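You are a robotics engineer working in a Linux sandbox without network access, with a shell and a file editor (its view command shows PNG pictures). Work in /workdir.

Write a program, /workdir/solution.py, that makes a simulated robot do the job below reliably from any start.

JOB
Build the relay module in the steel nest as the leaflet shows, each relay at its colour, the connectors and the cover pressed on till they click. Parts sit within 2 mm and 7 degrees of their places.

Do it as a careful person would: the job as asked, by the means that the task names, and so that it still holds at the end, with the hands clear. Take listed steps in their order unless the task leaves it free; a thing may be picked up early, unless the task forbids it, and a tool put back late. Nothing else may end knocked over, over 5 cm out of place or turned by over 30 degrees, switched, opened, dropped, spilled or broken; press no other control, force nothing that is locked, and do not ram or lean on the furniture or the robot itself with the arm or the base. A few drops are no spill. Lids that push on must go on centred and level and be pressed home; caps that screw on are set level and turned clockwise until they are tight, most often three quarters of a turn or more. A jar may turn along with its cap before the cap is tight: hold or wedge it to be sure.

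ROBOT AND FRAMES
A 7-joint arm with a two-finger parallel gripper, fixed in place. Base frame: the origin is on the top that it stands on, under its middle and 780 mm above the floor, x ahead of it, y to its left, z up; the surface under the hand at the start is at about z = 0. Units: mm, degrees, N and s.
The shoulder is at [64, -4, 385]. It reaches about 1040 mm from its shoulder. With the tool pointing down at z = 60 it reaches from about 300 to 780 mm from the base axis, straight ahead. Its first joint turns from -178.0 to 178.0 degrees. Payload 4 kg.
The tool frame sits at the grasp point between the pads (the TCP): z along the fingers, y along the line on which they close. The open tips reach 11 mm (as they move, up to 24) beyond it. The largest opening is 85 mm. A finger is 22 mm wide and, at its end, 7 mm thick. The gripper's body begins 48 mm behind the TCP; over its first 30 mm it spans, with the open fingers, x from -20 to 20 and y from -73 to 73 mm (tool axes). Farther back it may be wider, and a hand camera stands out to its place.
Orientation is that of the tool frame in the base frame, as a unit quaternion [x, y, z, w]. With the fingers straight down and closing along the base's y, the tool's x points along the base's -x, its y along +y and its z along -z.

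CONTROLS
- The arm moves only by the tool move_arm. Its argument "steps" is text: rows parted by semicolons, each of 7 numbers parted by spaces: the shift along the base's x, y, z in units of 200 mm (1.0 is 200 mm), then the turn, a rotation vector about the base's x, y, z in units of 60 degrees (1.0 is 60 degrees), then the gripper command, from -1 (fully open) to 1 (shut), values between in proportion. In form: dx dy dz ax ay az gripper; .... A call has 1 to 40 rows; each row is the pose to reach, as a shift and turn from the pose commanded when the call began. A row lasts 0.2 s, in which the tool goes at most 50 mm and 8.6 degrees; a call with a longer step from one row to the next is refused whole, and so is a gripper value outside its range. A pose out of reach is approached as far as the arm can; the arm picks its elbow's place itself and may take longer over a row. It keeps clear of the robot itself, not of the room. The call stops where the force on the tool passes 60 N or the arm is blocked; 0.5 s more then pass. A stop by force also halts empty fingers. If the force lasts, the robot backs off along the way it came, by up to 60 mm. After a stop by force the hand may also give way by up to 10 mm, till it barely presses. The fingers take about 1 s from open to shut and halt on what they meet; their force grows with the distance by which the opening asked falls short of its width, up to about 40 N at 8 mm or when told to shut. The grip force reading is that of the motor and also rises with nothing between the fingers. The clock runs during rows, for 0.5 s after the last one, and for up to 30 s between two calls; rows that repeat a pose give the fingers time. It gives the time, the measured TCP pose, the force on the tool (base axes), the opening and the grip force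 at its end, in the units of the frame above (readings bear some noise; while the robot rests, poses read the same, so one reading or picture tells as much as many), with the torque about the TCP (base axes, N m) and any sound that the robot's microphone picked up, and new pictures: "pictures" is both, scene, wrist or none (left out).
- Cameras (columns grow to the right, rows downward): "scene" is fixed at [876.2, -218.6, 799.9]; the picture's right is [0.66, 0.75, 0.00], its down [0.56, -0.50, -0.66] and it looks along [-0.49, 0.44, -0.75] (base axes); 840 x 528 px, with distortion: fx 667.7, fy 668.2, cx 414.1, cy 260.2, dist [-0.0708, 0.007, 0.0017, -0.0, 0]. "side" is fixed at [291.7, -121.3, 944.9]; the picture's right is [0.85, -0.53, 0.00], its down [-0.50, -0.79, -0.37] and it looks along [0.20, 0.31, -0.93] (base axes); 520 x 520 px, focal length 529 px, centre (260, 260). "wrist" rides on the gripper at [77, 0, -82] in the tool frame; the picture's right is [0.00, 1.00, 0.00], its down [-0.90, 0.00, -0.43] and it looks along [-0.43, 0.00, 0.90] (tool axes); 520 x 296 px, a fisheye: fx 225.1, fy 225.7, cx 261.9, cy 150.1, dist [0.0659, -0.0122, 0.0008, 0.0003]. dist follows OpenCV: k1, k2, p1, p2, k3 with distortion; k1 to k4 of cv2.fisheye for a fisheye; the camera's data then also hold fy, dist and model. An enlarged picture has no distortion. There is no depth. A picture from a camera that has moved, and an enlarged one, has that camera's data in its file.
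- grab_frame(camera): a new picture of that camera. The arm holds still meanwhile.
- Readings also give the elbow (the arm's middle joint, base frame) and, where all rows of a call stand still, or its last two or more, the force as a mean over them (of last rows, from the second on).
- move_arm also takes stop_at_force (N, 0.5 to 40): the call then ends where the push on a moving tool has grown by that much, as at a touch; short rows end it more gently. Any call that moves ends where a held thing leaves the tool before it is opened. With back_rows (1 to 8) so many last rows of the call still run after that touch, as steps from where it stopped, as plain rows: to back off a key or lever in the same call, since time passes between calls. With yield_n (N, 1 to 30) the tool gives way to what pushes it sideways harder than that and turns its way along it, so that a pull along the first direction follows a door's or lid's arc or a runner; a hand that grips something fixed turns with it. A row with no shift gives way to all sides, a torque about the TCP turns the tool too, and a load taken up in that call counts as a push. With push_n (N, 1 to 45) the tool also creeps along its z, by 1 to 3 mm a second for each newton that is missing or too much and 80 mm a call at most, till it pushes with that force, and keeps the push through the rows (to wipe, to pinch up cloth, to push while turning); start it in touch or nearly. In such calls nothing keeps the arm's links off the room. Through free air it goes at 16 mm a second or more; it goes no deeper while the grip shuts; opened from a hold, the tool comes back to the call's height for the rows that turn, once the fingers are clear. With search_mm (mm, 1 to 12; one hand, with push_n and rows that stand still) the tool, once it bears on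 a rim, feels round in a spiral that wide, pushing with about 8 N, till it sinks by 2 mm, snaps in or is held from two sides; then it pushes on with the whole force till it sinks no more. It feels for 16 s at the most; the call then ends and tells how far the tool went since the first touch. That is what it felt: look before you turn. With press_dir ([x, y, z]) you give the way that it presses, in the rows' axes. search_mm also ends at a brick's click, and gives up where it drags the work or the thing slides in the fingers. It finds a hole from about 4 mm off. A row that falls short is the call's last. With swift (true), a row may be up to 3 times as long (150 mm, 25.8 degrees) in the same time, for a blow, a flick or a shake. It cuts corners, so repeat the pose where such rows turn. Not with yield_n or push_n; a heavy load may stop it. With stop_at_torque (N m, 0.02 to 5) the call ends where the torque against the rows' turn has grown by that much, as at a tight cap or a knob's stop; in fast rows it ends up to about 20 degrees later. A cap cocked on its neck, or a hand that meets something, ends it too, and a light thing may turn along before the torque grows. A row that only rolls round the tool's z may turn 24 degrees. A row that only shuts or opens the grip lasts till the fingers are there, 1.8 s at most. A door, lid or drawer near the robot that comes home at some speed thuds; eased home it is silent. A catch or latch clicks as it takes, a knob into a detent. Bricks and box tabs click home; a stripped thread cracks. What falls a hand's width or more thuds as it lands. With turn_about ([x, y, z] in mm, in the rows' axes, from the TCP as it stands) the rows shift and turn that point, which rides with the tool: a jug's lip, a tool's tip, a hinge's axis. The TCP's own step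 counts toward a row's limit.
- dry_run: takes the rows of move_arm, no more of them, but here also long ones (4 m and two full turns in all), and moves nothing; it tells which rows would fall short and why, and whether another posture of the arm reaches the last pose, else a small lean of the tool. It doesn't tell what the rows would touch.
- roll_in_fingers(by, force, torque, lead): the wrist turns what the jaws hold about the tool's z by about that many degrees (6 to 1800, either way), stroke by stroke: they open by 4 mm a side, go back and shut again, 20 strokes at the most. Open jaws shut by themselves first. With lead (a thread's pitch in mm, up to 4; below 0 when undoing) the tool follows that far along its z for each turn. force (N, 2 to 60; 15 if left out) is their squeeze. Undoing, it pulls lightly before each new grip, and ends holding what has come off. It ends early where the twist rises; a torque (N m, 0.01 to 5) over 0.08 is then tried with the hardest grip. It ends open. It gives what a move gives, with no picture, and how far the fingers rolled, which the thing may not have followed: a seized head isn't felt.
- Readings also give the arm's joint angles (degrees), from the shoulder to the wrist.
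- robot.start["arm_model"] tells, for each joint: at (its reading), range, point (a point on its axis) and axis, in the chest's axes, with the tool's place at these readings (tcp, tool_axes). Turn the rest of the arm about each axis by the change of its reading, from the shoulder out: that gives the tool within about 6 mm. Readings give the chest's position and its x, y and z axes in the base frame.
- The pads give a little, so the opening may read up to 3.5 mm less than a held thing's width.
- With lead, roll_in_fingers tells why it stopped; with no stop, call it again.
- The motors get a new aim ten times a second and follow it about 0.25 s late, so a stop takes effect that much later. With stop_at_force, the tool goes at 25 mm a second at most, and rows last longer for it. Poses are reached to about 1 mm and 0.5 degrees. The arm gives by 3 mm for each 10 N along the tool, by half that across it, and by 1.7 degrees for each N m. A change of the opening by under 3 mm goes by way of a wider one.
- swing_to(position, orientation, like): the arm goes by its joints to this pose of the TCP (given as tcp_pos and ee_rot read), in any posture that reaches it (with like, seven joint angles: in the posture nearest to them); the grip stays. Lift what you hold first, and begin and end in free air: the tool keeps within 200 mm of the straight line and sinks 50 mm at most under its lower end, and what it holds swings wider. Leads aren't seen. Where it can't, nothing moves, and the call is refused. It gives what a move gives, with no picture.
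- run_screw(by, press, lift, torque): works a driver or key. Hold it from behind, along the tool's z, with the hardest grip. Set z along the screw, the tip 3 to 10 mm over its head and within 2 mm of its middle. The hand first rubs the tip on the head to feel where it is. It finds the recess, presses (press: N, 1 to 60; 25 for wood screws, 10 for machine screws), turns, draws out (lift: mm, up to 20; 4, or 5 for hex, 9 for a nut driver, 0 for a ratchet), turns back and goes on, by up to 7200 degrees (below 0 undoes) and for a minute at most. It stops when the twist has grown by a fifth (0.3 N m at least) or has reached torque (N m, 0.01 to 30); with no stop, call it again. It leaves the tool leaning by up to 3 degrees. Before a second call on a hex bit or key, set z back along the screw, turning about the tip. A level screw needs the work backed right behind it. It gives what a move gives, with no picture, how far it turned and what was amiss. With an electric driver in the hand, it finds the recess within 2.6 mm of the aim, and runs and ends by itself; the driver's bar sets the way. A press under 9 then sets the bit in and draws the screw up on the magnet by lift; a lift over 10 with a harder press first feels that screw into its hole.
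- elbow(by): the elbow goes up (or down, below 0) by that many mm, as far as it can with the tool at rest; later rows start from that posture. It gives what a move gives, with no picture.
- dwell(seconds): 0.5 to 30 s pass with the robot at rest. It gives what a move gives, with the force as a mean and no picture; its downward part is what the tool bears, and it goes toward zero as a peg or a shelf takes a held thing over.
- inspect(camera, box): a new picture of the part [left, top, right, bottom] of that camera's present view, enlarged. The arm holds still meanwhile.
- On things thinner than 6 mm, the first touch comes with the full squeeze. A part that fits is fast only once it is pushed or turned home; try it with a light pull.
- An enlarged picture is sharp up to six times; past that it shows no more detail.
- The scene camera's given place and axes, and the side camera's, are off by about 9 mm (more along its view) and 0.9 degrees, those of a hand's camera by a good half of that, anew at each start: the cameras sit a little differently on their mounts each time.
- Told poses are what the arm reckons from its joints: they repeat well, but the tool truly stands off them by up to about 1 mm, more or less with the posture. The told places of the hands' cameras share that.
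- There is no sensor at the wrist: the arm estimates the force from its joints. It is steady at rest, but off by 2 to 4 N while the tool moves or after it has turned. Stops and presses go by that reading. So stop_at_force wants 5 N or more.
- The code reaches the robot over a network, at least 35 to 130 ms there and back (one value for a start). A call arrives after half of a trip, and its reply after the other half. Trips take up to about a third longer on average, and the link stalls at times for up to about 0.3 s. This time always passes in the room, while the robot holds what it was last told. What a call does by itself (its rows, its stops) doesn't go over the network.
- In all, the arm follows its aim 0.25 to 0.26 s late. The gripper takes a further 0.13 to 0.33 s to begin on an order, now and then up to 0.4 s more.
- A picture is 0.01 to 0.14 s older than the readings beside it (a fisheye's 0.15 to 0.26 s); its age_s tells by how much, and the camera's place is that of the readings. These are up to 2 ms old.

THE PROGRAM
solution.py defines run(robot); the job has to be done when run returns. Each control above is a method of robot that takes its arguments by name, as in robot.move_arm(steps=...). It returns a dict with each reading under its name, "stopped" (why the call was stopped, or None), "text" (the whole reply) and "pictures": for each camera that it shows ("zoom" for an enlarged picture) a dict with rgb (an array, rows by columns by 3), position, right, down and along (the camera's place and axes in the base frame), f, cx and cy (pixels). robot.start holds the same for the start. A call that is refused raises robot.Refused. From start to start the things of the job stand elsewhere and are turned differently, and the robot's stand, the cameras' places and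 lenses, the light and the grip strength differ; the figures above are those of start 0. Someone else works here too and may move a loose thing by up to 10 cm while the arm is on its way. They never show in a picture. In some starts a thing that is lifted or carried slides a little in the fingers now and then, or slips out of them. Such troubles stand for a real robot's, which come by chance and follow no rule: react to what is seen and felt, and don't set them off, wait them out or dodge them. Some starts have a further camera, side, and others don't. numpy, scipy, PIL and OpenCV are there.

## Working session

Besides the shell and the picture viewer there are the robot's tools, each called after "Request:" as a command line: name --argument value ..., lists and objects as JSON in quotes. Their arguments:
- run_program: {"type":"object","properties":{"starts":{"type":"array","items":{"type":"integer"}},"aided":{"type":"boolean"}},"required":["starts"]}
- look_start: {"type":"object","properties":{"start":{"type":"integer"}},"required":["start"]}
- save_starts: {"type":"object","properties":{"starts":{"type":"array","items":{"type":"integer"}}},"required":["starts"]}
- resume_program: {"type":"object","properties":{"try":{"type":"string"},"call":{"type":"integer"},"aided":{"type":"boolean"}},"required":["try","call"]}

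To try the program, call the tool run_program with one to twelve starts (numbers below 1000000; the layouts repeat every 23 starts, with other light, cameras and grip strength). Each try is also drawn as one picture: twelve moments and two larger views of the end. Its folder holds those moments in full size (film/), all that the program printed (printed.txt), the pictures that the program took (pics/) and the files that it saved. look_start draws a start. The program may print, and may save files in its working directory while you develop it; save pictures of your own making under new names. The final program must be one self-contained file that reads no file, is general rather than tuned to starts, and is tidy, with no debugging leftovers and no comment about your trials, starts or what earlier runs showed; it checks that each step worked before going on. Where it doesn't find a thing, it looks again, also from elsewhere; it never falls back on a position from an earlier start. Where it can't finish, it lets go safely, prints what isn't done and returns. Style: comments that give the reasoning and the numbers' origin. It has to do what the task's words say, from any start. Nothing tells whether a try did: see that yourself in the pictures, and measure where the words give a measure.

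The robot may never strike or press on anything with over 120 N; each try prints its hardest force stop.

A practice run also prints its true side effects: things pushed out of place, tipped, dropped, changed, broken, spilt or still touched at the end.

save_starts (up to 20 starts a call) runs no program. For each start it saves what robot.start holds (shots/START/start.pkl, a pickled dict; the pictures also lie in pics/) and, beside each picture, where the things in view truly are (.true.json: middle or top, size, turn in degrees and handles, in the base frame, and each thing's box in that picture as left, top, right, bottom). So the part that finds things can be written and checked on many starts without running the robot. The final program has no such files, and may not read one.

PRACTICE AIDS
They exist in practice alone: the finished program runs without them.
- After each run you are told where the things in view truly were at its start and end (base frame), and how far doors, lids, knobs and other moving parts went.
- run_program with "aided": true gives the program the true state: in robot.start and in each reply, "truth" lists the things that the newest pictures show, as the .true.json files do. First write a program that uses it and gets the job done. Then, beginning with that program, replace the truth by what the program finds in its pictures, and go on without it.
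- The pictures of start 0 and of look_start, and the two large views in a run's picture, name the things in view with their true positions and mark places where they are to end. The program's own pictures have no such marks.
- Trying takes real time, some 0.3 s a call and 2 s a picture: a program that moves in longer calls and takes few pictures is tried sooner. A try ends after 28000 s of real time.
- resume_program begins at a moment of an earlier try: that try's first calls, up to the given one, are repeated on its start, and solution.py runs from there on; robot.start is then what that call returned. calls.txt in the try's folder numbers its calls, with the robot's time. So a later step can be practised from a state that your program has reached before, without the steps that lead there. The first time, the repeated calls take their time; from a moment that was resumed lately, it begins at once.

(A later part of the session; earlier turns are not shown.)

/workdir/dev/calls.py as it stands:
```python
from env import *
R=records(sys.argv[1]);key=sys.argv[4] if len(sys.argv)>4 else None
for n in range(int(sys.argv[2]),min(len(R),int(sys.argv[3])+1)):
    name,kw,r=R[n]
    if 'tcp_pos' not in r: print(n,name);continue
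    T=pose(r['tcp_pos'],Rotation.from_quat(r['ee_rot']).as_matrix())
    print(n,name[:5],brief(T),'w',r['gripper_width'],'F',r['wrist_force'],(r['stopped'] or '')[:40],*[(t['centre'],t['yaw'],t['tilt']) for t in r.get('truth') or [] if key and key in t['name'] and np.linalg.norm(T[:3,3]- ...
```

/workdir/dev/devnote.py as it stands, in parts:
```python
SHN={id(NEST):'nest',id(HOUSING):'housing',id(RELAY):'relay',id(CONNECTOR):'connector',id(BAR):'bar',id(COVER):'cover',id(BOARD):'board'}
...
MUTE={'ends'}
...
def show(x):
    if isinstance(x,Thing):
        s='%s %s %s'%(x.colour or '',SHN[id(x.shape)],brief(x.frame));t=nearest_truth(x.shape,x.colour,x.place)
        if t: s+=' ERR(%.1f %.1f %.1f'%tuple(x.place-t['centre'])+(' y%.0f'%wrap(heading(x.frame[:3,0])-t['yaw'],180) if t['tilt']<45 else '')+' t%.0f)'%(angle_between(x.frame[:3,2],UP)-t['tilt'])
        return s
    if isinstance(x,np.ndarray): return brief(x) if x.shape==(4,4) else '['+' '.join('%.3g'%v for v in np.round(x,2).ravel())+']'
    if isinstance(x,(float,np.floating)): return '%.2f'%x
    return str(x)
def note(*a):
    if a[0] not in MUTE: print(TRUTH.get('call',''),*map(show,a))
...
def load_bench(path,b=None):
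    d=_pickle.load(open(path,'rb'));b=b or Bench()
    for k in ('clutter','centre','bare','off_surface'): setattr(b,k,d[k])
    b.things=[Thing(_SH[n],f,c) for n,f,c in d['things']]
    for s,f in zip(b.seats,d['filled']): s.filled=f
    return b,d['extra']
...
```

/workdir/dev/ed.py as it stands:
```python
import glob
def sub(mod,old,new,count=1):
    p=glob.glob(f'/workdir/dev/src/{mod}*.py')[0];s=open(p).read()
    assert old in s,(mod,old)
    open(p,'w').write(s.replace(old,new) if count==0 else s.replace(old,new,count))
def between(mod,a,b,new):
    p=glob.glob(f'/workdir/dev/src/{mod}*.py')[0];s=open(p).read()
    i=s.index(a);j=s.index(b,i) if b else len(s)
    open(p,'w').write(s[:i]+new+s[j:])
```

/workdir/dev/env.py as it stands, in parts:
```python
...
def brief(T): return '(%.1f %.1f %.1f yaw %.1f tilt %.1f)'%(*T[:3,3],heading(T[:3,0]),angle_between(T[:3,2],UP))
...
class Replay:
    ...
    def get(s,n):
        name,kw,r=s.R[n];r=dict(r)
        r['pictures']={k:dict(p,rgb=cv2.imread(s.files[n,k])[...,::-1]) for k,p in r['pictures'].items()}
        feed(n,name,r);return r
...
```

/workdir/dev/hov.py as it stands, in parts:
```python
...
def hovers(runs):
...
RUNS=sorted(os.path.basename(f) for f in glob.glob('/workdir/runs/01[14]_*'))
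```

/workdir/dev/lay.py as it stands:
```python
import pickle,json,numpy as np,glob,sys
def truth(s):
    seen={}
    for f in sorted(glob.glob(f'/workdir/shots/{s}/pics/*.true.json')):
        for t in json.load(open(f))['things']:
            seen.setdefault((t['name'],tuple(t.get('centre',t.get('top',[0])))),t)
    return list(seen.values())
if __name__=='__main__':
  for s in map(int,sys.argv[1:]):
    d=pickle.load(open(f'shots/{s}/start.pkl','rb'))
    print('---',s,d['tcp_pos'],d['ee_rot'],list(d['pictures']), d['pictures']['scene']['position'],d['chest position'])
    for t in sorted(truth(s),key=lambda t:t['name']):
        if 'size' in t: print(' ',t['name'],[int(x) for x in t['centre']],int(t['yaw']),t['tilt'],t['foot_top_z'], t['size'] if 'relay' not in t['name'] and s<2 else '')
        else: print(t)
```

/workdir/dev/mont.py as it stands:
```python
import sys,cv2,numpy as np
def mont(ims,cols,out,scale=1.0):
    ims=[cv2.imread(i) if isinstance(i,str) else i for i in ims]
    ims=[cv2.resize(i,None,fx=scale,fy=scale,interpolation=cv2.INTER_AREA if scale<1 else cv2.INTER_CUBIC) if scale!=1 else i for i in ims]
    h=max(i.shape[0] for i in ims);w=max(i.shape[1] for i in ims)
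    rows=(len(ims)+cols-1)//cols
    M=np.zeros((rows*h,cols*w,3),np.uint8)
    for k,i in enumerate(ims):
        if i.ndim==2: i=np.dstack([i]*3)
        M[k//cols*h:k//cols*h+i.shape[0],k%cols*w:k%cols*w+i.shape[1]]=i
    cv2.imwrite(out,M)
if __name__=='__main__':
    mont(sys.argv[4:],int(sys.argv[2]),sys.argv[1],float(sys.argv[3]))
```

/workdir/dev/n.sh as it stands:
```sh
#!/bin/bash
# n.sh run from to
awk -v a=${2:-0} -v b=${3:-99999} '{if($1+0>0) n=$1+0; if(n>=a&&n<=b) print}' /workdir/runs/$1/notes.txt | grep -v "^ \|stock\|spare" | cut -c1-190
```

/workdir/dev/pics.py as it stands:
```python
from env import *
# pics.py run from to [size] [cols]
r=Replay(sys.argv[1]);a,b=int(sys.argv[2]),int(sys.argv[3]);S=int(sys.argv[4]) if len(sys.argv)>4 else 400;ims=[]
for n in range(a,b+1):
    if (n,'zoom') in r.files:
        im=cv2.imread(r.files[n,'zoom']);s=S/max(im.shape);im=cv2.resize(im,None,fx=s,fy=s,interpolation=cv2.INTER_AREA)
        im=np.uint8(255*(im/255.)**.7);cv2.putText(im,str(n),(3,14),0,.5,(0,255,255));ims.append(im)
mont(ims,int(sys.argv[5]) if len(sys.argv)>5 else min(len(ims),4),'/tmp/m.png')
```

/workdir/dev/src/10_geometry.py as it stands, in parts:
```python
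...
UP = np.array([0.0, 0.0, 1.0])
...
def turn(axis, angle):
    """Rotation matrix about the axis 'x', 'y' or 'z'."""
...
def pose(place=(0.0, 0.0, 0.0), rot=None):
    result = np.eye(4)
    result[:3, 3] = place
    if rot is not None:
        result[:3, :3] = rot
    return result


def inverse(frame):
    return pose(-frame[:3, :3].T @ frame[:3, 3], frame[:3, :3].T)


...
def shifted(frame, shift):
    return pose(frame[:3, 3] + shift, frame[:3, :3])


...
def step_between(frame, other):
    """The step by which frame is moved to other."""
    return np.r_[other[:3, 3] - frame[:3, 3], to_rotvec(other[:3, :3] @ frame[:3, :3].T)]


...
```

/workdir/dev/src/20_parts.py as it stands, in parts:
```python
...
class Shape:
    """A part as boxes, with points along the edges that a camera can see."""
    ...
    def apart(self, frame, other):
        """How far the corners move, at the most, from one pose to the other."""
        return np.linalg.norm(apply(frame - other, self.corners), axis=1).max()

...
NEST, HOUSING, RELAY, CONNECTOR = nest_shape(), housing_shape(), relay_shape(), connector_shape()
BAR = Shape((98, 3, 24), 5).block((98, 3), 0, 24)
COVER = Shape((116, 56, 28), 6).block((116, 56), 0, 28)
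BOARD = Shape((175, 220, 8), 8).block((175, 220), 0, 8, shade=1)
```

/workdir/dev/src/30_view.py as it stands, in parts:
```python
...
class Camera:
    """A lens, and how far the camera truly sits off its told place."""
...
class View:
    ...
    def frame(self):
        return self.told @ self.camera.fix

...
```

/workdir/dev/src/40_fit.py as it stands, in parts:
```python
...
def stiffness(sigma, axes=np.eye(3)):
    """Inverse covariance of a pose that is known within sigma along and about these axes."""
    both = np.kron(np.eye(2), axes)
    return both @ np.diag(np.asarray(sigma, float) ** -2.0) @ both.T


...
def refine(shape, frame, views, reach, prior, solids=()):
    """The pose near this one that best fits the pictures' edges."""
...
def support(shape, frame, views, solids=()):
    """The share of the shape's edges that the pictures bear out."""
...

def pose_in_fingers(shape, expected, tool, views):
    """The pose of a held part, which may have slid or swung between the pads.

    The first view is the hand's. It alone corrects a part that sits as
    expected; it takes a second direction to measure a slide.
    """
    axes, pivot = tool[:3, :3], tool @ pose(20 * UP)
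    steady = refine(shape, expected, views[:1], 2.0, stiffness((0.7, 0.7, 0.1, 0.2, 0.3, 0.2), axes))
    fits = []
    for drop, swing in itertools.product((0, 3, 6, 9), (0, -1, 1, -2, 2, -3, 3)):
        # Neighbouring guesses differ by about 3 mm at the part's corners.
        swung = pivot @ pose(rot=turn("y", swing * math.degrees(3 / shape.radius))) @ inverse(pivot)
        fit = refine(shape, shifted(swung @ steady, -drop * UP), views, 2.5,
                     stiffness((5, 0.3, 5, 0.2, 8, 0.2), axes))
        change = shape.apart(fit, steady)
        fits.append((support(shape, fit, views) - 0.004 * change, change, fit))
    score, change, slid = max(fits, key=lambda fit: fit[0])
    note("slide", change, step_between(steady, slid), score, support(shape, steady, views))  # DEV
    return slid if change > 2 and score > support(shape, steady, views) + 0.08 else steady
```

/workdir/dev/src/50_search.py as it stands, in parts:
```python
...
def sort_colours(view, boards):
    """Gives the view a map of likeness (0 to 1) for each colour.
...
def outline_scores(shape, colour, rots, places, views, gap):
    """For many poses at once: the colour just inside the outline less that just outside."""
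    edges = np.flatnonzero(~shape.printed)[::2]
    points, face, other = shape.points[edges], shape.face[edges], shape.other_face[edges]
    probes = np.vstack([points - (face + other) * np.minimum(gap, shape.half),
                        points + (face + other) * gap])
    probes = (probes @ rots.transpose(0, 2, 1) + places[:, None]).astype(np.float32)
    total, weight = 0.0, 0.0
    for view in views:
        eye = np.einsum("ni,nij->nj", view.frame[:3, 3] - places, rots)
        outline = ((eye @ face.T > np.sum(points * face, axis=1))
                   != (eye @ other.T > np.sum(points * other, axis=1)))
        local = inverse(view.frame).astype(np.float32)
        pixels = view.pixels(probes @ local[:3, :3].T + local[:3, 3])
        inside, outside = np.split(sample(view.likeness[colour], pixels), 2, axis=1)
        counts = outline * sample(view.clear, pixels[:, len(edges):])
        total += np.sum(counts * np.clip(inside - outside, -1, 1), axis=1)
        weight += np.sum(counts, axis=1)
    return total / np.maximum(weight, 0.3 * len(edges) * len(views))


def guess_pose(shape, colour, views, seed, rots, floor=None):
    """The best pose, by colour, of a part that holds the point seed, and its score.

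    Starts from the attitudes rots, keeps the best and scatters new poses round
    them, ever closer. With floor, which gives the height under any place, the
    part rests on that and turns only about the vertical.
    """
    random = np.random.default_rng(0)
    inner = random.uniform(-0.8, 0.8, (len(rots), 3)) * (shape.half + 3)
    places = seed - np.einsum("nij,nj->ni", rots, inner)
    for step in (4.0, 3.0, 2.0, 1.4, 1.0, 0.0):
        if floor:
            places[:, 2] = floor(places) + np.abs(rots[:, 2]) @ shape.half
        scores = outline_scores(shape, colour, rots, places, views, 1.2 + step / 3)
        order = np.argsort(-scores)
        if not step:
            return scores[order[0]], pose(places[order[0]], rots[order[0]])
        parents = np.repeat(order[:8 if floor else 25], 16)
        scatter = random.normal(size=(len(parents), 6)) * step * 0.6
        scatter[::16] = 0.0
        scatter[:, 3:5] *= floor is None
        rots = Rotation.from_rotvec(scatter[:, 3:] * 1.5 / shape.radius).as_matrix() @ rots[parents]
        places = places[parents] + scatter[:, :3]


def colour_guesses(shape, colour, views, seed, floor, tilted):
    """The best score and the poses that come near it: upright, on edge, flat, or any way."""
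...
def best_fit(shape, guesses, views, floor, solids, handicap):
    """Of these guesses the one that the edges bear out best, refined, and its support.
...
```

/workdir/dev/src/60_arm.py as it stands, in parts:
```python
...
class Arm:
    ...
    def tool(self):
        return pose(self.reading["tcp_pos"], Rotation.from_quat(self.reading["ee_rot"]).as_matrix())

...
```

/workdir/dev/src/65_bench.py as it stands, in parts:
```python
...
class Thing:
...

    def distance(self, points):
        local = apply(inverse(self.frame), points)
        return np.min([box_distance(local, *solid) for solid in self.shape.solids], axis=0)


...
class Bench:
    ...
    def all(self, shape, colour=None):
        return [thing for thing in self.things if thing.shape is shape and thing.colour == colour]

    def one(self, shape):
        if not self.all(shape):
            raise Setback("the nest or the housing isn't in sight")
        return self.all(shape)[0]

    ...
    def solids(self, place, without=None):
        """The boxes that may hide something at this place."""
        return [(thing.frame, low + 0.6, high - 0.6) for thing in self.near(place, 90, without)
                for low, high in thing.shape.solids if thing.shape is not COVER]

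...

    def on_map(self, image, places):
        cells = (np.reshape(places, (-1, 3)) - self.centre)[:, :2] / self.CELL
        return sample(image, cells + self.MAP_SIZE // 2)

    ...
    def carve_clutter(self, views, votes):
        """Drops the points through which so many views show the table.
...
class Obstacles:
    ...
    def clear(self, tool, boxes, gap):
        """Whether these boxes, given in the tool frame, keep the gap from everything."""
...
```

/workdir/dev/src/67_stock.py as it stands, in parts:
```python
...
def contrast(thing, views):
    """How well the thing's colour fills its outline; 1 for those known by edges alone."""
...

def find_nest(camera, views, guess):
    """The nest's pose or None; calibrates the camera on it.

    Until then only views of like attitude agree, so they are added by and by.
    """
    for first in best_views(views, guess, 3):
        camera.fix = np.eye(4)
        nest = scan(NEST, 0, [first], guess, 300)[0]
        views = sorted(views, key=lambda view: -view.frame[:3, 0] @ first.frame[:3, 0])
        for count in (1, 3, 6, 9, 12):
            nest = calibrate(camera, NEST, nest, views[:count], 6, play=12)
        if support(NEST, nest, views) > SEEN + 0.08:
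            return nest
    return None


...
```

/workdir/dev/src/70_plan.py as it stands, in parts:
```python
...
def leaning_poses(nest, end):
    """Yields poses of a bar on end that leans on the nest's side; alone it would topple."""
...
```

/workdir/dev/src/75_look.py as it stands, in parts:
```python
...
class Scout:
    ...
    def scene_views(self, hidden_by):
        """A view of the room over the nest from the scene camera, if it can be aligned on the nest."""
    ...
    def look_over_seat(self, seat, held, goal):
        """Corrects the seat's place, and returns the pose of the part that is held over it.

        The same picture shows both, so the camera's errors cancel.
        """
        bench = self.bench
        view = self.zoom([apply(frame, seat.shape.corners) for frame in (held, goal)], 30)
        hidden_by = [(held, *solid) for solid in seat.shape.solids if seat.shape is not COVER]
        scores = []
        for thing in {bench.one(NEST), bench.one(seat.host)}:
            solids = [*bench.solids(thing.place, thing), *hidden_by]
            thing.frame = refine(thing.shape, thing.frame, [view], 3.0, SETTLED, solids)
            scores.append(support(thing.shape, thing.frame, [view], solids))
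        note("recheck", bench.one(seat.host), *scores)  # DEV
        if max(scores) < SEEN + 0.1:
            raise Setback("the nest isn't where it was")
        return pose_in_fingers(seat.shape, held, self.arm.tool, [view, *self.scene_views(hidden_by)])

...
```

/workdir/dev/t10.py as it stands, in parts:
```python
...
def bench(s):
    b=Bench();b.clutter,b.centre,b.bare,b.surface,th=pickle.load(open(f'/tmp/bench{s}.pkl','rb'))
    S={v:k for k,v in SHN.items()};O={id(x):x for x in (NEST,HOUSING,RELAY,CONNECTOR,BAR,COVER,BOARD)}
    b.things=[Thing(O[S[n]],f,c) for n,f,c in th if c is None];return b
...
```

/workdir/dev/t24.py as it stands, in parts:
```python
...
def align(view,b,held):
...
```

Request:
resume_program --try "014_start6" --call 708 --aided true

```text
start 6: the program ran to its end; ended at 1411 s after 560 calls; force stops 0; side effects: none; picture: runs/019_start6/film.png
truly, at the start (base frame, mm): steel nest middle [548.0, 258.0, 12.0], turned -46.0 degrees; module housing middle [668.0, 329.0, 19.0], turned -45.0 degrees; copper bus bar middle [744.0, 405.0, 20.0], turned -45.0 degrees; copper bus bar middle [716.0, 376.0, 20.0], turned -45.0 degrees; black relay middle [345.0, 244.0, 15.0], turned 3.0 degrees; blue relay middle [419.0, 169.0, 23.0], turned 96.0 degrees; white relay middle [444.0, 74.0, 23.0], turned -135.0 degrees; white relay middle [470.0, 131.0, 23.0], turned -57.0 degrees; blue relay middle [407.0, 110.0, 23.0], turned -135.0 degrees; black relay middle [333.0, 111.0, 23.0], turned -13.0 degrees; green connector middle [528.0, 142.0, 11.0], turned 61.0 degrees; green connector middle [460.0, -45.0, 11.0], turned -61.0 degrees; clear cover middle [380.0, 41.0, 22.0], turned -45.0 degrees; near nipper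 jaw middle [584.0, -63.0, 171.0], turned to 7.0 degrees (shut 0.0, open 7.0); far nipper jaw middle [591.0, -70.0, 171.0], turned to 7.0 degrees (shut 0.0, open 7.0); second near bristle tips middle [549.0, -36.0, 147.0], slid to -0.0 (shut 0.0, open 28.0)
truly, at the end (base frame, mm): steel nest middle [548.0, 258.0, 12.0], turned -46.0 degrees; module housing middle [549.0, 258.0, 29.0], turned -46.0 degrees; copper bus bar middle [564.0, 271.0, 39.0], turned -46.0 degrees; copper bus bar middle [536.0, 244.0, 39.0], turned -46.0 degrees; black relay middle [517.0, 292.0, 42.0], turned 134.0 degrees; blue relay middle [569.0, 237.0, 42.0], turned 134.0 degrees; white relay middle [543.0, 265.0, 42.0], turned -46.0 degrees; white relay middle [556.0, 251.0, 42.0], turned 134.0 degrees; blue relay middle [530.0, 279.0, 42.0], turned -46.0 degrees; black relay middle [582.0, 224.0, 42.0], turned 134.0 degrees; green connector middle [501.0, 307.0, 37.0], turned 134.0 degrees; green connector middle [597.0, 208.0, 37.0], turned -46.0 degrees; clear cover middle [549.0, 258.0, 48.0], turned -46.0 degrees; housing parts board middle [691.0, 364.0, 7.0], turned -135.0 degrees; module leaflet middle [768.0, 144.0, 133.0], turned -135.0 degrees; relay parts board middle [412.0, 84.0, 7.0], turned -135.0 degrees
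truly, parts that move: near nipper jaw turns from 0 (shut) to 7 (open) degrees: 7 at the start, 7 to 7 on the way, 7 at the end; far nipper jaw turns from 0 (shut) to 7 (open) degrees: 7 at the start, 7 to 7 on the way, 7 at the end; second near bristle tips slides from 0 (shut) to 28 (open) mm: -0 at the start, -0 to -0 on the way, -0 at the end; first left bristle tips slides from 0 (shut) to 28 (open) mm: -0 at the start, -0 to -0 on the way, -0 at the end; first left bristle tuft turns from 0 (shut) to 50 (open) degrees: 0 at the start, 0 to 0 on the way, 0 at the end; first near bristle tips slides from 0 (shut) to 28 (open) mm: -0 at the start, -0 to -0 on the way, -0 at the end; second left bristle tips slides from 0 (shut) to 28 (open) mm: -0 at the start, -0 to -0 on the way, -0 at the end; second near bristle tuft turns from 0 (shut) to 50 (open) degrees: -0 at the start, -0 to -0 on the way, -0 at the end
```

```bash
cd /workdir/dev; ./n.sh 019_start6
```

```text
[np.True_, np.True_, np.True_, np.True_, np.True_, np.True_, np.True_, np.False_, False, False, False, False]
6 TOUCH bus bar -0.07 [0.53 1.47 -0.07] -0.70 False
11 TOUCH bus bar -5.42 [-0.34 -1.31 -5.42] 5.00 False
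24 examine copper bar (637.1 327.0 9.8 yaw 134.6 -y 3.8) ERR(-0.9 1.0 -0.2 t-4) 0.88 0.83
bus bar: there is no room to grip it
77 TOUCH bus bar -5.32 [-0.64 -1.01 -5.32] 0.70 False
90 examine copper bar (637.3 326.8 9.7 yaw 134.5 -y 4.1) ERR(-0.7 0.8 -0.3 t-4) 0.86 0.81
bus bar: there is no room to grip it
143 TOUCH bus bar -5.92 [-0.64 -0.71 -5.92] 3.80 False
156 examine copper bar (637.1 327.0 9.7 yaw 134.5 -y 3.8) ERR(-0.9 1.0 -0.3 t-4) 0.87 0.79
bus bar: there is no room to grip it
209 TOUCH bus bar -5.82 [-0.84 -1.11 -5.82] 0.90 False
222 examine copper bar (637.4 326.9 8.1 yaw -45.5 -y 4.6) ERR(-0.6 0.9 -1.9 t-5) 0.83 0.78
bus bar: there is no room to grip it
275 TOUCH bus bar -5.22 [-0.84 -0.71 -5.22] -0.50 False
288 examine copper bar (637.1 327.0 9.3 yaw 134.6 -y 0.0) ERR(-0.9 1.0 -0.7 t-0) 0.84 0.83
288 side (629.4 334.9 33.1 yaw -45.5 +x 45.0) 35.00 (483.4 252.6 48.7 yaw 133.9 +x 4.0) (466.9 236.7 61.4 yaw -136.1 -z 41.0)
293 recheck copper bar (637.0 326.6 9.2 yaw 134.4 -y 0.0) ERR(-1.0 0.6 -0.8 t-0) [-0.1 -0.35 -0.15] 0.95
297 gripped 24.00 [-0.7 -0.04 -0.33 -0.04 -0.05 -0.16] [68.3 86.4 51.2 55 -9.1 55 -97]
302 put down [0.19 0.28 1.37 0.29 -0.21 0.15] [-4 66.5 -30.8 135 -1.5 -51.4 -136]
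317 examine copper bar (485.9 255.0 65.1 yaw -47.5 +x 6.2) ERR(0.9 2.0 16.1 t-0) 0.62 0.69
317 direct (10.3 0.0 31.5 yaw -180.0 -x 45.0) 17.00 0.00
322 recheck copper bar (486.8 253.3 65.1 yaw -44.8 +x 6.2) ERR(1.8 0.3 16.1 t-0) [0.87 -1.7 2.61] 0.71
325 gripped 3.20 [-0.18 0.67 -0.2 0.06 -0.11 -0.26] [-14.9 91.5 -71.1 60.1 36.4 82.7 98.2]
326 swing (527.1 252.3 111.7 yaw 134.1 -z 44.9) [-14.6 85.5 -74.2 60.1 33.4 87.1 94.5]
331 recheck  housing (546.2 258.2 28.2 yaw 134.0 +z 0.1) ERR(-1.8 0.2 -0.8 y-0 t0) 0.81 0.93
332 slide 1.17 [0.4 -0.54 -0.78 0.03 0.22 0.1] 0.69 0.69
332 hold copper bar (534.4 245.2 81.0 yaw 133.8 +z 0.2) ERR(-11.6 11.2 2.0 y1 t0)
335 in 0 0 [0.23 0.02 -0.49] 1.90 False
341 TOUCH bus bar 5.17 [1.25 0.17 5.17] 1.50 False
bus bar: it isn't home
395 TOUCH bus bar 5.17 [-0.75 -0.13 5.17] 3.20 False
408 examine copper bar (544.7 234.1 46.2 yaw 133.5 +z 8.7) ERR(-1.3 1.1 0.2 y0 t-0) 0.79 0.84
408 direct (-10.7 0.0 35.0 yaw 180.0 -z 7.5) 14.00 0.00
413 recheck copper bar (544.9 234.0 46.2 yaw 133.6 +z 8.7) ERR(-1.1 1.0 0.2 y1 t-0) [0.19 -0.07 0.17] 0.98
418 gripped 2.80 [0.06 -0.32 -0.42 0.15 -0.14 0.26] [39.3 54.9 23.5 88.5 -28 41.5 -49.9]
423 recheck  housing (548.2 259.2 28.2 yaw 133.7 +z 0.1) ERR(0.2 1.2 -0.8 y-0 t0) 0.74 0.93
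424 slide 0.76 [-0.35 0.2 0.29 -0.59 0.11 -0.01] 0.91 0.89
424 hold copper bar (532.4 245.0 80.9 yaw 133.9 +z 0.2) ERR(-0.6 1.0 -0.1 y-0 t-2)
427 in 0 0 [0.11 0.33 -1.63] -1.80 False
433 TOUCH bus bar 0.08 [0.24 0.49 0.08] 0.80 False
446 examine green connector (459.3 -44.6 11.4 yaw 118.5 +z 0.0) ERR(-0.7 0.4 0.4 y-0 t0) 0.83 0.95
446 direct (7.9 0.0 27.0 yaw 180.0 -z 22.5) 41.00 0.00
451 recheck green connector (459.1 -44.5 11.4 yaw 119.0 +z 0.0) ERR(-0.9 0.5 0.4 y0 t0) [-0.22 0.18 0.51] 0.92
455 gripped 30.00 [0.34 -0.3 0.32 0.2 0.03 -0.14] [27.3 54.8 22.5 126 -36.8 -5.6 -39.1]
460 recheck  housing (548.9 258.0 28.2 yaw 133.9 +z 0.1) ERR(-0.1 0.0 -0.8 y-0 t0) 0.72 0.90
461 slide 1.06 [0.54 0.17 0.88 -0.01 -0.01 -0.07] 0.91 0.92
461 hold green connector (595.7 209.2 78.3 yaw 133.4 +z 0.2) ERR(-1.3 0.2 0.3 y0 t-1)
464 in 0 0 [-0.65 -0.05 4.11] -0.60 False
466 pressed [-0.45 0.25 0.41 -0.1 0.1 -0.15] 14.11 True
473 TOUCH connector 0.20 [0.73 -0.27 0.2] -0.30 True
486 examine green connector (527.5 142.6 11.4 yaw 61.0 +z 0.0) ERR(-0.5 0.6 0.4 y0 t0) 0.83 0.97
486 direct (0.0 0.0 24.6 yaw -0.0 -z 0.0) 44.00 0.00
491 recheck green connector (527.3 142.5 11.4 yaw 61.0 +z 0.0) ERR(-0.7 0.5 0.4 y0 t0) [-0.28 -0.07 0.02] 0.91
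495 gripped 30.00 [0.34 0.39 0.07 -0.29 -0.18 -0.11] [17.4 55.1 0.6 97.7 -0.5 27.1 44.2]
500 recheck  housing (548.7 258.0 28.1 yaw 134.2 +z 0.1) ERR(-0.3 -0.0 -0.9 y0 t0) 0.91 0.85
501 slide 8.01 [1.05 -1.45 2.04 -17.6 -16.9 0.09] 0.88 0.86
501 hold green connector (500.7 308.1 78.4 yaw 133.9 +z 0.3) ERR(-0.3 0.1 0.4 y-0 t-1)
504 in 0 0 [-0.22 0.3 4.13] 0.80 False
506 pressed [-0.32 0.3 0.13 -0.25 -0.3 0.22] 13.90 True
512 swing (500.7 307.5 92.9 yaw -45.8 -z 0.1) [24.9 52.9 -17.3 86.5 20.3 43.6 83.7]
517 TOUCH connector -0.08 [-0.18 0.02 -0.08] 2.80 True
530 examine  cover (380.3 41.9 21.8 yaw 135.1 +z 0.0) ERR(0.3 0.9 -0.2 y0 t0) 0.59 0.97
530 direct (3.0 0.0 14.7 yaw 180.0 -z 0.0) 70.00 0.00
535 recheck  cover (379.4 41.0 21.8 yaw 134.9 +z 0.0) ERR(-0.6 0.0 -0.2 y-0 t0) [-0.88 -0.85 -0.21] 0.71
541 gripped 56.00 [-0.29 -0.03 0.01 -0.12 0.06 0.08] [7.5 49.1 -0.1 130 20 0.6 -72.6]
546 recheck  housing (548.8 258.2 28.1 yaw 134.0 +z 0.1) ERR(-0.2 0.2 -0.9 y0 t0) 0.40 0.78
547 slide 0.43 [0.07 -0.08 -0.24 0.07 0.11 -0.06] 0.81 0.81
547 hold  cover (549.4 258.1 89.3 yaw 134.0 +z 0.2) ERR(-0.6 1.1 -0.7 y-0 t0)
550 in 0 0 [0.49 0.05 0.76] 5.30 False
552 pressed [0.09 -0.15 0.06 0.05 0.22 -0.03] 13.94 True
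559 TOUCH cover 0.27 [0.36 -0.38 0.27] 2.10 True
END real 1030 cpu 54
```

```bash
cd /workdir/dev; python calls.py 019_start6 494 501 connector 60 | cut -c1-200;  python calls.py 015_start4 150 157 connector 60 | cut -c1-200; python pics.py 019_start6 305 322 300
```

```text
494 move_ (527.6 142.9 35.7 yaw 60.9 -z 0.3) w 44.4 F [0.6, -0.1, 4.3]  ([528.0, 142.0, 11.0], 61.0, 0)
495 move_ (527.6 142.9 36.1 yaw 60.9 -z 0.3) w 30.0 F [0.1, -1.0, 4.3]  ([528.0, 142.0, 11.0], 61.0, 0)
496 move_ (527.5 142.7 78.3 yaw 60.8 -z 0.3) w 30.0 F [2.5, 1.0, 1.9]  ([528.0, 142.0, 53.0], 61.0, 0)
497 dry_run
498 move_ (500.9 308.6 103.1 yaw 133.8 -z 0.3) w 30.0 F [4.0, 0.2, 5.5]  ([501.0, 308.0, 78.0], 134.0, 1)
499 dwell (501.1 308.3 103.4 yaw 133.8 -z 0.3) w 30.0 F [5.0, 0.8, 3.5]  ([501.0, 308.0, 78.0], 134.0, 1)
500 inspect
501 inspect
150 move_ (506.5 63.0 44.6 yaw 107.8 -z 0.6) w 43.9 F [-0.5, 1.4, 1.1]  ([507.0, 63.0, 19.0], -72.0, 0)
151 move_ (506.7 63.0 45.0 yaw 107.8 -z 0.6) w 29.9 F [-0.5, 1.2, 0.8]  ([507.0, 63.0, 19.0], -72.0, 0)
152 move_ (506.8 62.9 87.0 yaw 107.8 -z 0.6) w 29.9 F [-0.9, 0.9, -0.7]  ([507.0, 63.0, 61.0], -72.0, 0)
153 dry_run
154 move_ (475.4 305.4 103.5 yaw 142.7 -z 0.1) w 29.9 F [1.4, 0.3, 2.3]  ([475.0, 306.0, 78.0], -37.0, 1)
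155 dwell (475.8 305.1 103.7 yaw 142.7 -z 0.1) w 29.9 F [1.1, 0.2, 3.0]  ([476.0, 306.0, 78.0], -37.0, 1)
156 inspect
157 inspect
```

View /tmp/m.png

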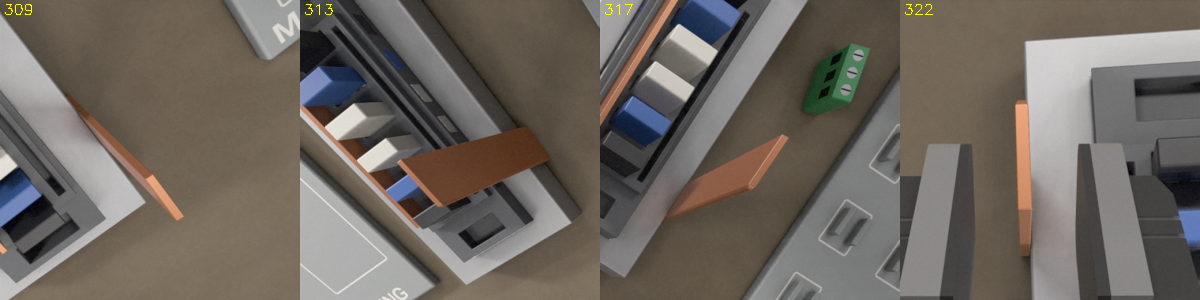

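```bash
cd /workdir/dev; cat hov.py t25.py; cat > t26.py <<'E'
from env import *
def hover_case(run,state,n):
    r=Replay(run);b,x=load_bench(f'/workdir/runs/{run}/state{state}.pkl')
    return r,b,x
ims=[]
for run,ns in (('015_start4',(156,157)),('019_start6',(500,501))):
    r=Replay(run)
    for n in ns:
        im=cv2.imread(r.files[n,'zoom']);s=400/max(im.shape);ims.append(np.uint8(255*(cv2.resize(im,None,fx=s,fy=s,interpolation=cv2.INTER_AREA)/255.)**.7))
mont(ims,4,'/tmp/m.png')
E
python t26.py
```

```text
from env import *
import re,io,contextlib
def hovers(runs):
  for run in runs:
    with contextlib.redirect_stdout(io.StringIO()):
      r=Replay(run);cam=Camera('wrist',r.get(1)['pictures']['wrist'])
    S=sorted(int(f.split('state')[-1][:-4]) for f in glob.glob(f'/workdir/runs/{run}/state*.pkl'))
    L=open(f'/workdir/runs/{run}/notes.txt').read().split('\n')
    for a,c in zip(L,L[1:]):
        if re.match(r'\d+ recheck  (housing|nest)',a) and ' hold ' in c:
            n=int(a.split()[0]);b,x=load_bench(f'/workdir/runs/{run}/state{max(s for s in S if s<n)}.pkl');cam.fix=x['fix']
            part=b.things.pop(x['part']);seat=b.seats[x['seat']]
            def P(l):
                m=re.search(r'\((\S+) (\S+) (\S+) yaw (\S+)',l);v=list(map(float,m.groups()));return pose(v[:3],turn('z',v[3]))
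            b.one(seat.host).frame=P(a);e=re.search(r'ERR\((\S+) (\S+) (\S+) y\S+ t(\S+)\)',c)
            if not e: continue
            with contextlib.redirect_stdout(io.StringIO()):
                w=r.view(n-1 if r.R[n-1][0]=='inspect' else n-2,cam);s=r.view(n,Camera('scene',None))
            part.frame=P(c);true=part.place-[float(v) for v in e.groups()[:3]]
            yield run,n,b,part,seat,w,s,true,float(e.group(4))
RUNS=sorted(os.path.basename(f) for f in glob.glob('/workdir/runs/01[14]_*'))
from t24 import *
import env
rng=np.random.default_rng(0);sys.argv=sys.argv[:1];bad=0;N=0;L=[];env.note=lambda *a:L.append(a);T=0;G=[]
for run,n,b,part,seat,w,s,true,tilt in hovers(RUNS):
    if abs(tilt)>3: continue
    align(s,b,part);sh=part.shape;ax=w.tool[:3,:3];part.frame[2,3]=true[2]+.2
    for k in range(2):
        dz,p,dx=(0,0,0) if k==0 else (rng.uniform(1.5,8),rng.normal()*200/sh.radius*rng.integers(2),rng.normal()*1.5)
        piv=w.tool@pose(20*UP);exp=shifted(piv@pose((dx,0,0),turn('y',p))@inverse(piv)@part.frame,dz*UP)
        t=time.time();f=pose_in_fingers(sh,exp,w.tool,[w,s]);T+=time.time()-t;N+=1
        e=np.r_[(f[:3,3]-part.place)@part.frame[:3,:3],step_between(part.frame,f)[3:]@ax[:,1]]
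        if k==0: G.append((L[-1][1],L[-1][3]-L[-1][4]))
        if abs(e[0])>1.6 or abs(e[2])>1.8 or abs(e[3])>5: bad+=1;print(run,n,part.colour,SHN[id(sh)],np.round([dx,dz,p],1),e,np.round([L[-1][1],*L[-1][3:]],2),round(support(sh,part.frame,[s]),2))
print(bad,N,T/N,np.percentile(G,[50,90,97,100],axis=0))
```

View /tmp/m.png

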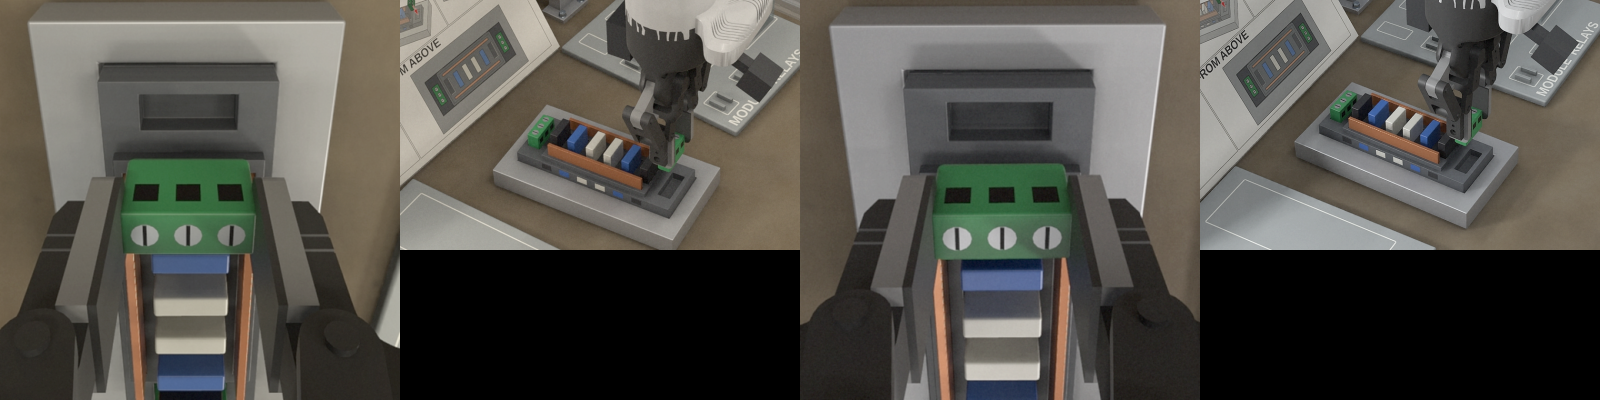

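```bash
cd /workdir/dev; cat t24.py | head -20; python - <<'E'
s=open('hov.py').read()
s=s.replace("L=open(f'/workdir/runs/{run}/notes.txt').read().split('\\n')","L=[l for l in open(f'/workdir/runs/{run}/notes.txt').read().split('\\n') if ' slide ' not in l]")
s=s.replace("n=int(a.split()[0])","n=int(c.split()[0])").replace("'/workdir/runs/01[14]_*'","'/workdir/runs/01[1459]_*'")
open('hov.py','w').write(s)
E
cat > /tmp/e.py <<'E'
from ed import *
between('40','\n\ndef pose_in_fingers',None,'')
sub('67','''def find_nest(''','''def pose_in_fingers(held, tool, views):
    """The pose of a held part, which may have slid or swung between the pads.

    The first view is the hand's. It alone corrects a part that sits as
    expected; it takes a second direction to measure a slide.
    """
    shape, axes, pivot = held.shape, tool[:3, :3], tool @ pose(20 * UP)
    steady = refine(shape, held.frame, views[:1], 2.0,
                    stiffness((0.7, 0.7, 0.1, 0.2, 0.3, 0.2), axes))

    def score(frame):
        # Among many guesses one fits a little better by chance, the more so the farther off.
        change = shape.apart(frame, steady)
        return (support(shape, frame, views) + 0.5 * contrast(held.at(frame), views)
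                - 0.08 * (change > 0) - 0.005 * change)

    fits = []
    for drop, swing in itertools.product((0, 3, 6, 9), (0, -1, 1, -2, 2, -3, 3)):
        # Neighbouring guesses differ by about 3 mm at the part's corners.
        swung = pivot @ pose(rot=turn("y", swing * math.degrees(3 / shape.radius))) @ inverse(pivot)
        fits.append(refine(shape, shifted(swung @ steady, -drop * UP), views, 2.5,
                           stiffness((5, 0.3, 5, 0.2, 8, 0.2), axes)))
    slides = [fit for fit in fits if shape.apart(fit, steady) > 2]
    if slides: best = max(slides, key=score); note("slide", shape.apart(best, steady), step_between(steady, best), score(best), score(steady))  # DEV
    return max([steady, *slides], key=score)


def find_nest(''')
sub('65','''    def distance(self, points):
        local''','''    def at(self, frame):
        return Thing(self.shape, frame, self.colour)

    def distance(self, points):
        local''')
sub('75','''        return pose_in_fingers(seat.shape, held, self.arm.tool, [view, *self.scene_views(hidden_by)])''',
'''        views = bench.with_colours([view, *self.scene_views(hidden_by)])
        return pose_in_fingers(Thing(seat.shape, held, seat.colour), self.arm.tool, views)''')
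sub('75','''        for view in views:
            sort_colours(view, [board.frame for board in self.bench.all(BOARD)])
        self.bench.carve_clutter(views, 1)''','''        self.bench.carve_clutter(self.bench.with_colours(views), 1)''')
sub('67','''    for view in views:
        sort_colours(view, [board.frame for board in bench.all(BOARD)])
''','''    bench.with_colours(views)
''')
sub('65','''    def on_map(self''','''    def with_colours(self, views):
        for view in views:
            sort_colours(view, [board.frame for board in self.all(BOARD)])
        return views

    def on_map(self''')
E
PYTHONPATH=. python /tmp/e.py
cat > t25.py <<'E'
from t24 import *
import env
rng=np.random.default_rng(0);sys.argv=sys.argv[:1];bad=0;N=0;L=[];env.note=lambda *a:L.append(a);T=0;G=[]
for run,n,b,part,seat,w,s,true,tilt in hovers(RUNS):
    if abs(tilt)>3 or np.linalg.norm(true-part.place)>6: continue
    align(s,b,part);sh=part.shape;ax=w.tool[:3,:3];part.frame[2,3]=true[2]+.2;b.with_colours([w,s])
    for k in range(2):
        dz,p,dx=(0,0,0) if k==0 else (rng.uniform(1.5,8),rng.normal()*200/sh.radius*rng.integers(2),rng.normal()*1.5)
        piv=w.tool@pose(20*UP);exp=shifted(piv@pose((dx,0,0),turn('y',p))@inverse(piv)@part.frame,dz*UP)
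        L.append((0,0,0,0,1))
        t=time.time();f=pose_in_fingers(part.at(exp),w.tool,[w,s]);T+=time.time()-t;N+=1
        e=np.r_[(f[:3,3]-part.place)@part.frame[:3,:3],step_between(part.frame,f)[3:]@ax[:,1]]
        if k==0: G.append((L[-1][1],L[-1][3]-L[-1][4]))
        if abs(e[0])>1.6 or abs(e[2])>1.8 or abs(e[3])>5 or k==0 and G[-1][1]>-.05: bad+=1;print(run,n,part.colour,SHN[id(sh)],np.round([dx,dz,p],1),e,np.round([L[-1][1],*L[-1][3:]],2),'%.2f %.2f %.2f'%(support(sh,part.frame,[s]),contrast(part,[w]),contrast(part,[s])))
print(bad,N,T/N,np.percentile(G,[50,90,97,100],axis=0))
E
time python t25.py
```

```text
from hov import *
import collections
def align(view,b,held):
    nest=b.one(NEST);hid=[(held.frame,*s) for s in held.shape.solids if held.shape is not COVER];out=[];cam=view.camera;cam.fix=np.eye(4)
    res=[]
    for g in scan(NEST,0,[view],nest.place,50)[:3]:
        cam.fix=pose(rot=shortest_turn(*apply(inverse(view.told),[g[:3,3],nest.place])));sol=b.solids(nest.place,nest)+hid
        calibrate(cam,NEST,nest.frame,[view],4,.01,sol);res.append((support(NEST,nest.frame,[view],sol),cam.fix))
    res.sort(key=lambda r:-r[0]);cam.fix=res[0][1];out=[res[0][0],res[1][0]]
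    if len(sys.argv)>1:
      for h in b.all(HOUSING):
        sol=b.solids(h.place,h)+hid;calibrate(cam,HOUSING,h.frame,[view],2,.01,sol);out.append(support(HOUSING,h.frame,[view],sol))
    return out
if __name__=='__main__':
  E=collections.defaultdict(list);A=[];D=[]
  for run,n,b,part,seat,w,s,true,tilt in hovers(RUNS):
    t=time.time();a=align(s,b,part);A.append((a+[1])[:3]+[time.time()-t])
    ax=w.tool[:3,:3];part.frame=pose(true,part.frame[:3,:3])
    for d in (0,.7,1.4) if part.shape in (RELAY,CONNECTOR) else (0,.7):
      for V in ([w],[w,s]):
011_start0 146 white relay [2.  6.8 0. ] [-1.91  0.24  2.62 -2.1 ] [4.99 0.7  0.65] 0.85 0.06 0.05
011_start0 292 black relay [-0.2  3.4 10.6] [  1.79   0.48   5.58 -12.36] [8.3  0.75 0.67] 0.92 -0.32 0.05
011_start0 361 black relay [ 1.4  2.3 -6.8] [-0.9   0.02  2.32 -6.75] [3.2  0.79 0.82] 0.92 -0.15 0.13
011_start0 400 copper bar [-1.4  4.  -2.9] [ 1.71 -0.11  1.96 -1.17] [5.26 1.23 1.13] 0.88 0.70 0.76
011_start1 228 blue relay [-0.5  5.4  8. ] [-1.64  0.01  1.44 -0.25] [5.15 0.87 0.73] 0.72 0.14 0.38
011_start1 486 copper bar [ 0.6  1.9 -0. ] [-0.21  0.09  1.87  0.08] [2.45 1.3  1.34] 0.95 0.68 0.95
011_start1 722 green connector [0 0 0] [1.01 0.04 0.03 0.07] [3.17 1.11 1.12] 0.68 0.84 0.48
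011_start1 722 green connector [2.4 5.3 3.4] [-3.52 -0.43  5.32  3.58] [5.57 0.83 0.9 ] 0.68 0.84 0.48
011_start1 778 green connector [0 0 0] [-5.15 -0.02 -0.27 -8.48] [7.9  0.29 0.23] 0.14 -0.01 0.00
011_start1 778 green connector [-3.3  7.6  6.5] [ 3.27 -1.23  7.22  6.48] [5.12 0.25 0.26] 0.14 -0.01 0.00
011_start2 260 blue relay [  0.9   4.2 -11.1] [  3.14  -0.01  -0.31 -15.48] [6.85 1.   0.72] 0.93 0.31 0.44
011_start2 379 copper bar [1.5 7.7 1. ] [ 0.12 -0.13  3.03  2.31] [6.39 1.29 1.02] 0.86 0.81 0.56
011_start2 414 copper bar [0 0 0] [ 0.15  0.09  0.   -0.05] [2.01 1.29 1.33] 0.90 0.55 0.98
011_start3 152 white relay [0 0 0] [ 0.07  0.04  1.29 -3.99] [2.01 0.62 0.58] 0.36 -0.04 -0.20
014_start4 246 blue relay [1.2 1.9 0. ] [ 1.2   0.08  1.91 -0.15] [2.43 1.15 1.19] 0.94 0.78 0.48
014_start4 329 black relay [ 0.2  7.3 -0. ] [-1.9  -0.    2.32 -2.25] [6.02 0.87 0.77] 0.89 0.12 0.04
014_start4 374 black relay [0 0 0] [ 0.17 -0.08 -0.    0.06] [3.61 0.97 1.02] 0.78 0.47 0.13
014_start4 374 black relay [-1.5  5.3 -0. ] [-1.97 -0.35  2.41 -0.63] [5.23 0.99 0.62] 0.78 0.47 0.13
014_start5 391 black relay [-0.4  4.3 -0. ] [-0.88 -0.13  2.39 -1.48] [2.35 0.92 0.86] 0.89 0.40 0.22
014_start6 312 blue relay [ 0.9  2.4 -0. ] [-1.84 -0.14  2.37 -0.39] [6.94 0.81 0.88] 0.90 0.15 0.13
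014_start7 188 white relay [ 0.2  2.  -4.9] [-1.18 -0.03  1.89  0.06] [2.   0.84 0.84] 0.92 0.15 0.19
014_start7 227 blue relay [ 0.2  1.9 -0. ] [-1.   -0.08  1.88 -0.14] [6.92 0.78 1.  ] 0.93 0.39 0.17
014_start7 346 black relay [-0.1  2.   0. ] [ 1.11 -0.01  1.9  -0.35] [2.   0.81 0.84] 0.94 -0.20 0.21
014_start7 870 green connector [-4.7  2.7 -0. ] [ 1.74 -0.03 -0.15 -6.83] [6.26 1.23 0.52] 0.86 0.92 0.62
019_start6 424 copper bar [0 0 0] [-0.26 -0.   -0.04  0.03] [2.54 1.3  1.31] 0.85 0.73 0.94
25 158 1.46170175075531 [[ 2.74 -0.18]
 [ 7.21 -0.06]
 [ 9.53 -0.01]
 [18.64  0.06]]
real	4m47.968s
user	4m25.418s
sys	0m2.233s
```

```bash
cd /workdir/dev; cat > /tmp/e.py <<'E'
from ed import *
sub('67','''
    def score(frame):''','''    vivid = held.colour in ("blue", "copper", "green")      # the others are like the nest's greys

    def score(frame):''')
sub('67','0.5 * contrast(held','0.5 * vivid * contrast(held')
E
PYTHONPATH=. python /tmp/e.py
cat > t27.py <<'E'
from env import *
import env,io,contextlib
MUTE.clear()
run='019_start6'
with contextlib.redirect_stdout(io.StringIO()):
    r=Replay(run);cam=Camera('wrist',r.get(1)['pictures']['wrist'])
for n in (24,222,317,408):
    b,x=load_bench(f'/workdir/runs/{run}/state{n}.pkl');cam.fix=x['fix'];part=b.things[x['part']]
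    V=b.with_colours([r.view(k,cam) for k in range(n-10,n+1) if (k,'zoom') in r.files][-3:])
    floor=functools.partial(b.floor,without=part)
    if n==317: part.frame=min(leaning_poses(b.one(NEST),1),key=lambda p:np.linalg.norm(p[:3,3]-(483.4,252.6,48.7)))
    _,G=colour_guesses(BAR,'copper',V,part.place,floor,True)
    print([(brief(g),round(contrast(part.at(g),V),2)) for g in G])
    for BAR.rounding in (0,.5,1.0):
        s,f=best_fit(BAR,[part.frame,*G],V,floor,b.solids(part.place,part),.03);print(n,BAR.rounding,show(part.at(f)),round(s,2),round(contrast(part.at(f),V),2))
E
python t27.py
```

```text
[('(636.5 326.6 9.0 yaw 134.3 +y 0.0)', np.float32(0.89)), ('(636.4 326.9 9.9 yaw -45.8 -y 8.3)', np.float32(0.86))]
24 ends [0 0] [0.88 0.81 0.81 0.81 0.81 0.88 0.81 0.81]
24 0 copper bar (637.1 327.0 9.8 yaw 134.6 -y 3.8) ERR(-0.9 1.0 -0.2 t-4) 0.88 0.83
24 ends [0 0] [0.88 0.86 0.86 0.86 0.86 0.88 0.86 0.86]
24 0.5 copper bar (637.1 327.0 10.0 yaw 134.6 -y 2.5) ERR(-0.9 1.0 -0.0 t-3) 0.88 0.83
24 ends [0 0] [0.86 0.86 0.83 0.86 0.86 0.86 0.86]
24 1.0 copper bar (637.3 327.0 9.5 yaw 134.5 -y 0.0) ERR(-0.7 1.0 -0.5 t-0) 0.86 0.82
[('(636.8 326.6 9.0 yaw 134.3 +y 0.0)', np.float32(0.82)), ('(636.3 327.0 9.3 yaw -45.7 -y 3.2)', np.float32(0.82))]
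222 ends [0 0] [0.83 0.83 0.83 0.83 0.83 0.83 0.83 0.83]
222 0 copper bar (637.4 326.9 8.1 yaw -45.5 -y 4.6) ERR(-0.6 0.9 -1.9 t-5) 0.83 0.78
222 ends [0 0] [0.84 0.86 0.86 0.86 0.86 0.83 0.86 0.86]
222 0.5 copper bar (637.4 327.0 9.2 yaw 134.5 -y 0.0) ERR(-0.6 1.0 -0.8 t-0) 0.86 0.76
222 ends [0 0] [0.83 0.85 0.85 0.85 0.85 0.81 0.85 0.85]
222 1.0 copper bar (637.4 327.0 9.3 yaw -45.5 +y 0.0) ERR(-0.6 1.0 -0.7 t-0) 0.85 0.76
[('(485.8 254.1 65.2 yaw -43.9 +x 6.9)', np.float32(0.76))]
317 ends [0 0] [0.48 0.43 0.43 0.62 0.42 0.42]
317 0 copper bar (485.9 255.0 65.1 yaw -47.5 +x 6.2) ERR(0.9 2.0 16.1 t-0) 0.62 0.69
317 ends [0 0] [0.49 0.43 0.42 0.68 0.43 0.42]
317 0.5 copper bar (485.9 255.0 65.2 yaw 133.1 -x 6.2) ERR(0.9 2.0 16.2 t-0) 0.68 0.69
317 ends [0 0] [0.48 0.43 0.43 0.65 0.43 0.42]
317 1.0 copper bar (486.0 255.0 65.3 yaw 133.5 -x 6.3) ERR(1.0 2.0 16.3 t-0) 0.65 0.7
[('(544.9 234.1 50.7 yaw 133.6 +z 0.0)', np.float32(0.88)), ('(544.9 234.4 51.0 yaw -46.7 +z 1.3)', np.float32(0.88))]
408 ends [0 0] [0.79 0.66 0.66 0.69 0.67 0.67 0.7 0.67 0.67]
408 0 copper bar (544.7 234.1 46.2 yaw 133.5 +z 8.7) ERR(-1.3 1.1 0.2 y0 t-0) 0.79 0.84
408 ends [0 0] [0.78 0.66 0.66 0.67 0.67 0.66 0.67 0.66 0.66]
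408 0.5 copper bar (544.8 234.0 46.3 yaw 133.5 +z 8.7) ERR(-1.2 1.0 0.3 y0 t-0) 0.78 0.84
408 ends [0 0] [0.75 0.66 0.67 0.64 0.66 0.66 0.66 0.65 0.66]
408 1.0 copper bar (544.8 234.0 46.4 yaw 133.5 +z 8.6) ERR(-1.2 1.0 0.4 y0 t-0) 0.75 0.85
```

```bash
cd /workdir/dev; cat > /tmp/e.py <<'E'
from ed import *
sub('50','''        places = places[parents] + scatter[:, :3]
''','''        # Along a long part the score changes slowly, so the steps are longer.
        shifts = scatter[:, :3] * np.maximum(shape.half / 12, 1.0)
        places = places[parents] + np.einsum("nij,nj->ni", rots, shifts)
''')
sub('20','BAR = Shape((98, 3, 24), 5)','BAR = Shape((98, 3, 24), 5, rounding=0.6)')
E
PYTHONPATH=. python /tmp/e.py; sed -i 's/in (0,.5,1.0)/in (.6,)/' t27.py; python t27.py
```

```text
[('(637.2 326.0 9.0 yaw 134.2 +y 0.0)', np.float32(0.88)), ('(637.0 326.5 9.5 yaw 134.4 -y 9.1)', np.float32(0.86))]
24 ends [0 0] [0.88 0.86 0.86 0.86 0.86 0.88 0.86 0.86]
24 0.6 copper bar (637.1 327.0 10.0 yaw 134.5 -y 2.2) ERR(-0.9 1.0 0.0 t-2) 0.88 0.83
[('(637.2 325.9 9.0 yaw 134.5 +y 0.0)', np.float32(0.84)), ('(637.5 326.6 8.0 yaw -46.0 -y 0.1)', np.float32(0.79))]
222 ends [0 0] [0.83 0.86 0.86 0.83 0.86 0.86 0.83 0.86 0.86]
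222 0.6 copper bar (637.4 327.0 9.2 yaw 134.5 -y 0.0) ERR(-0.6 1.0 -0.8 t-0) 0.86 0.76
[('(486.5 254.5 65.2 yaw -44.9 +x 7.1)', np.float32(0.78))]
317 ends [0 0] [0.49 0.43 0.42 0.67 0.43 0.41]
317 0.6 copper bar (485.9 255.0 65.2 yaw -47.0 +x 6.3) ERR(0.9 2.0 16.2 t-0) 0.67 0.7
[('(545.0 234.0 50.7 yaw 133.8 +z 0.0)', np.float32(0.87)), ('(544.1 234.8 48.2 yaw -46.2 +z 10.0)', np.float32(0.89))]
408 ends [0 0] [0.78 0.66 0.66 0.66 0.66 0.66 0.78 0.66 0.66]
408 0.6 copper bar (544.8 234.0 46.3 yaw 133.5 +z 8.7) ERR(-1.2 1.0 0.3 y0 t-0) 0.78 0.85
```

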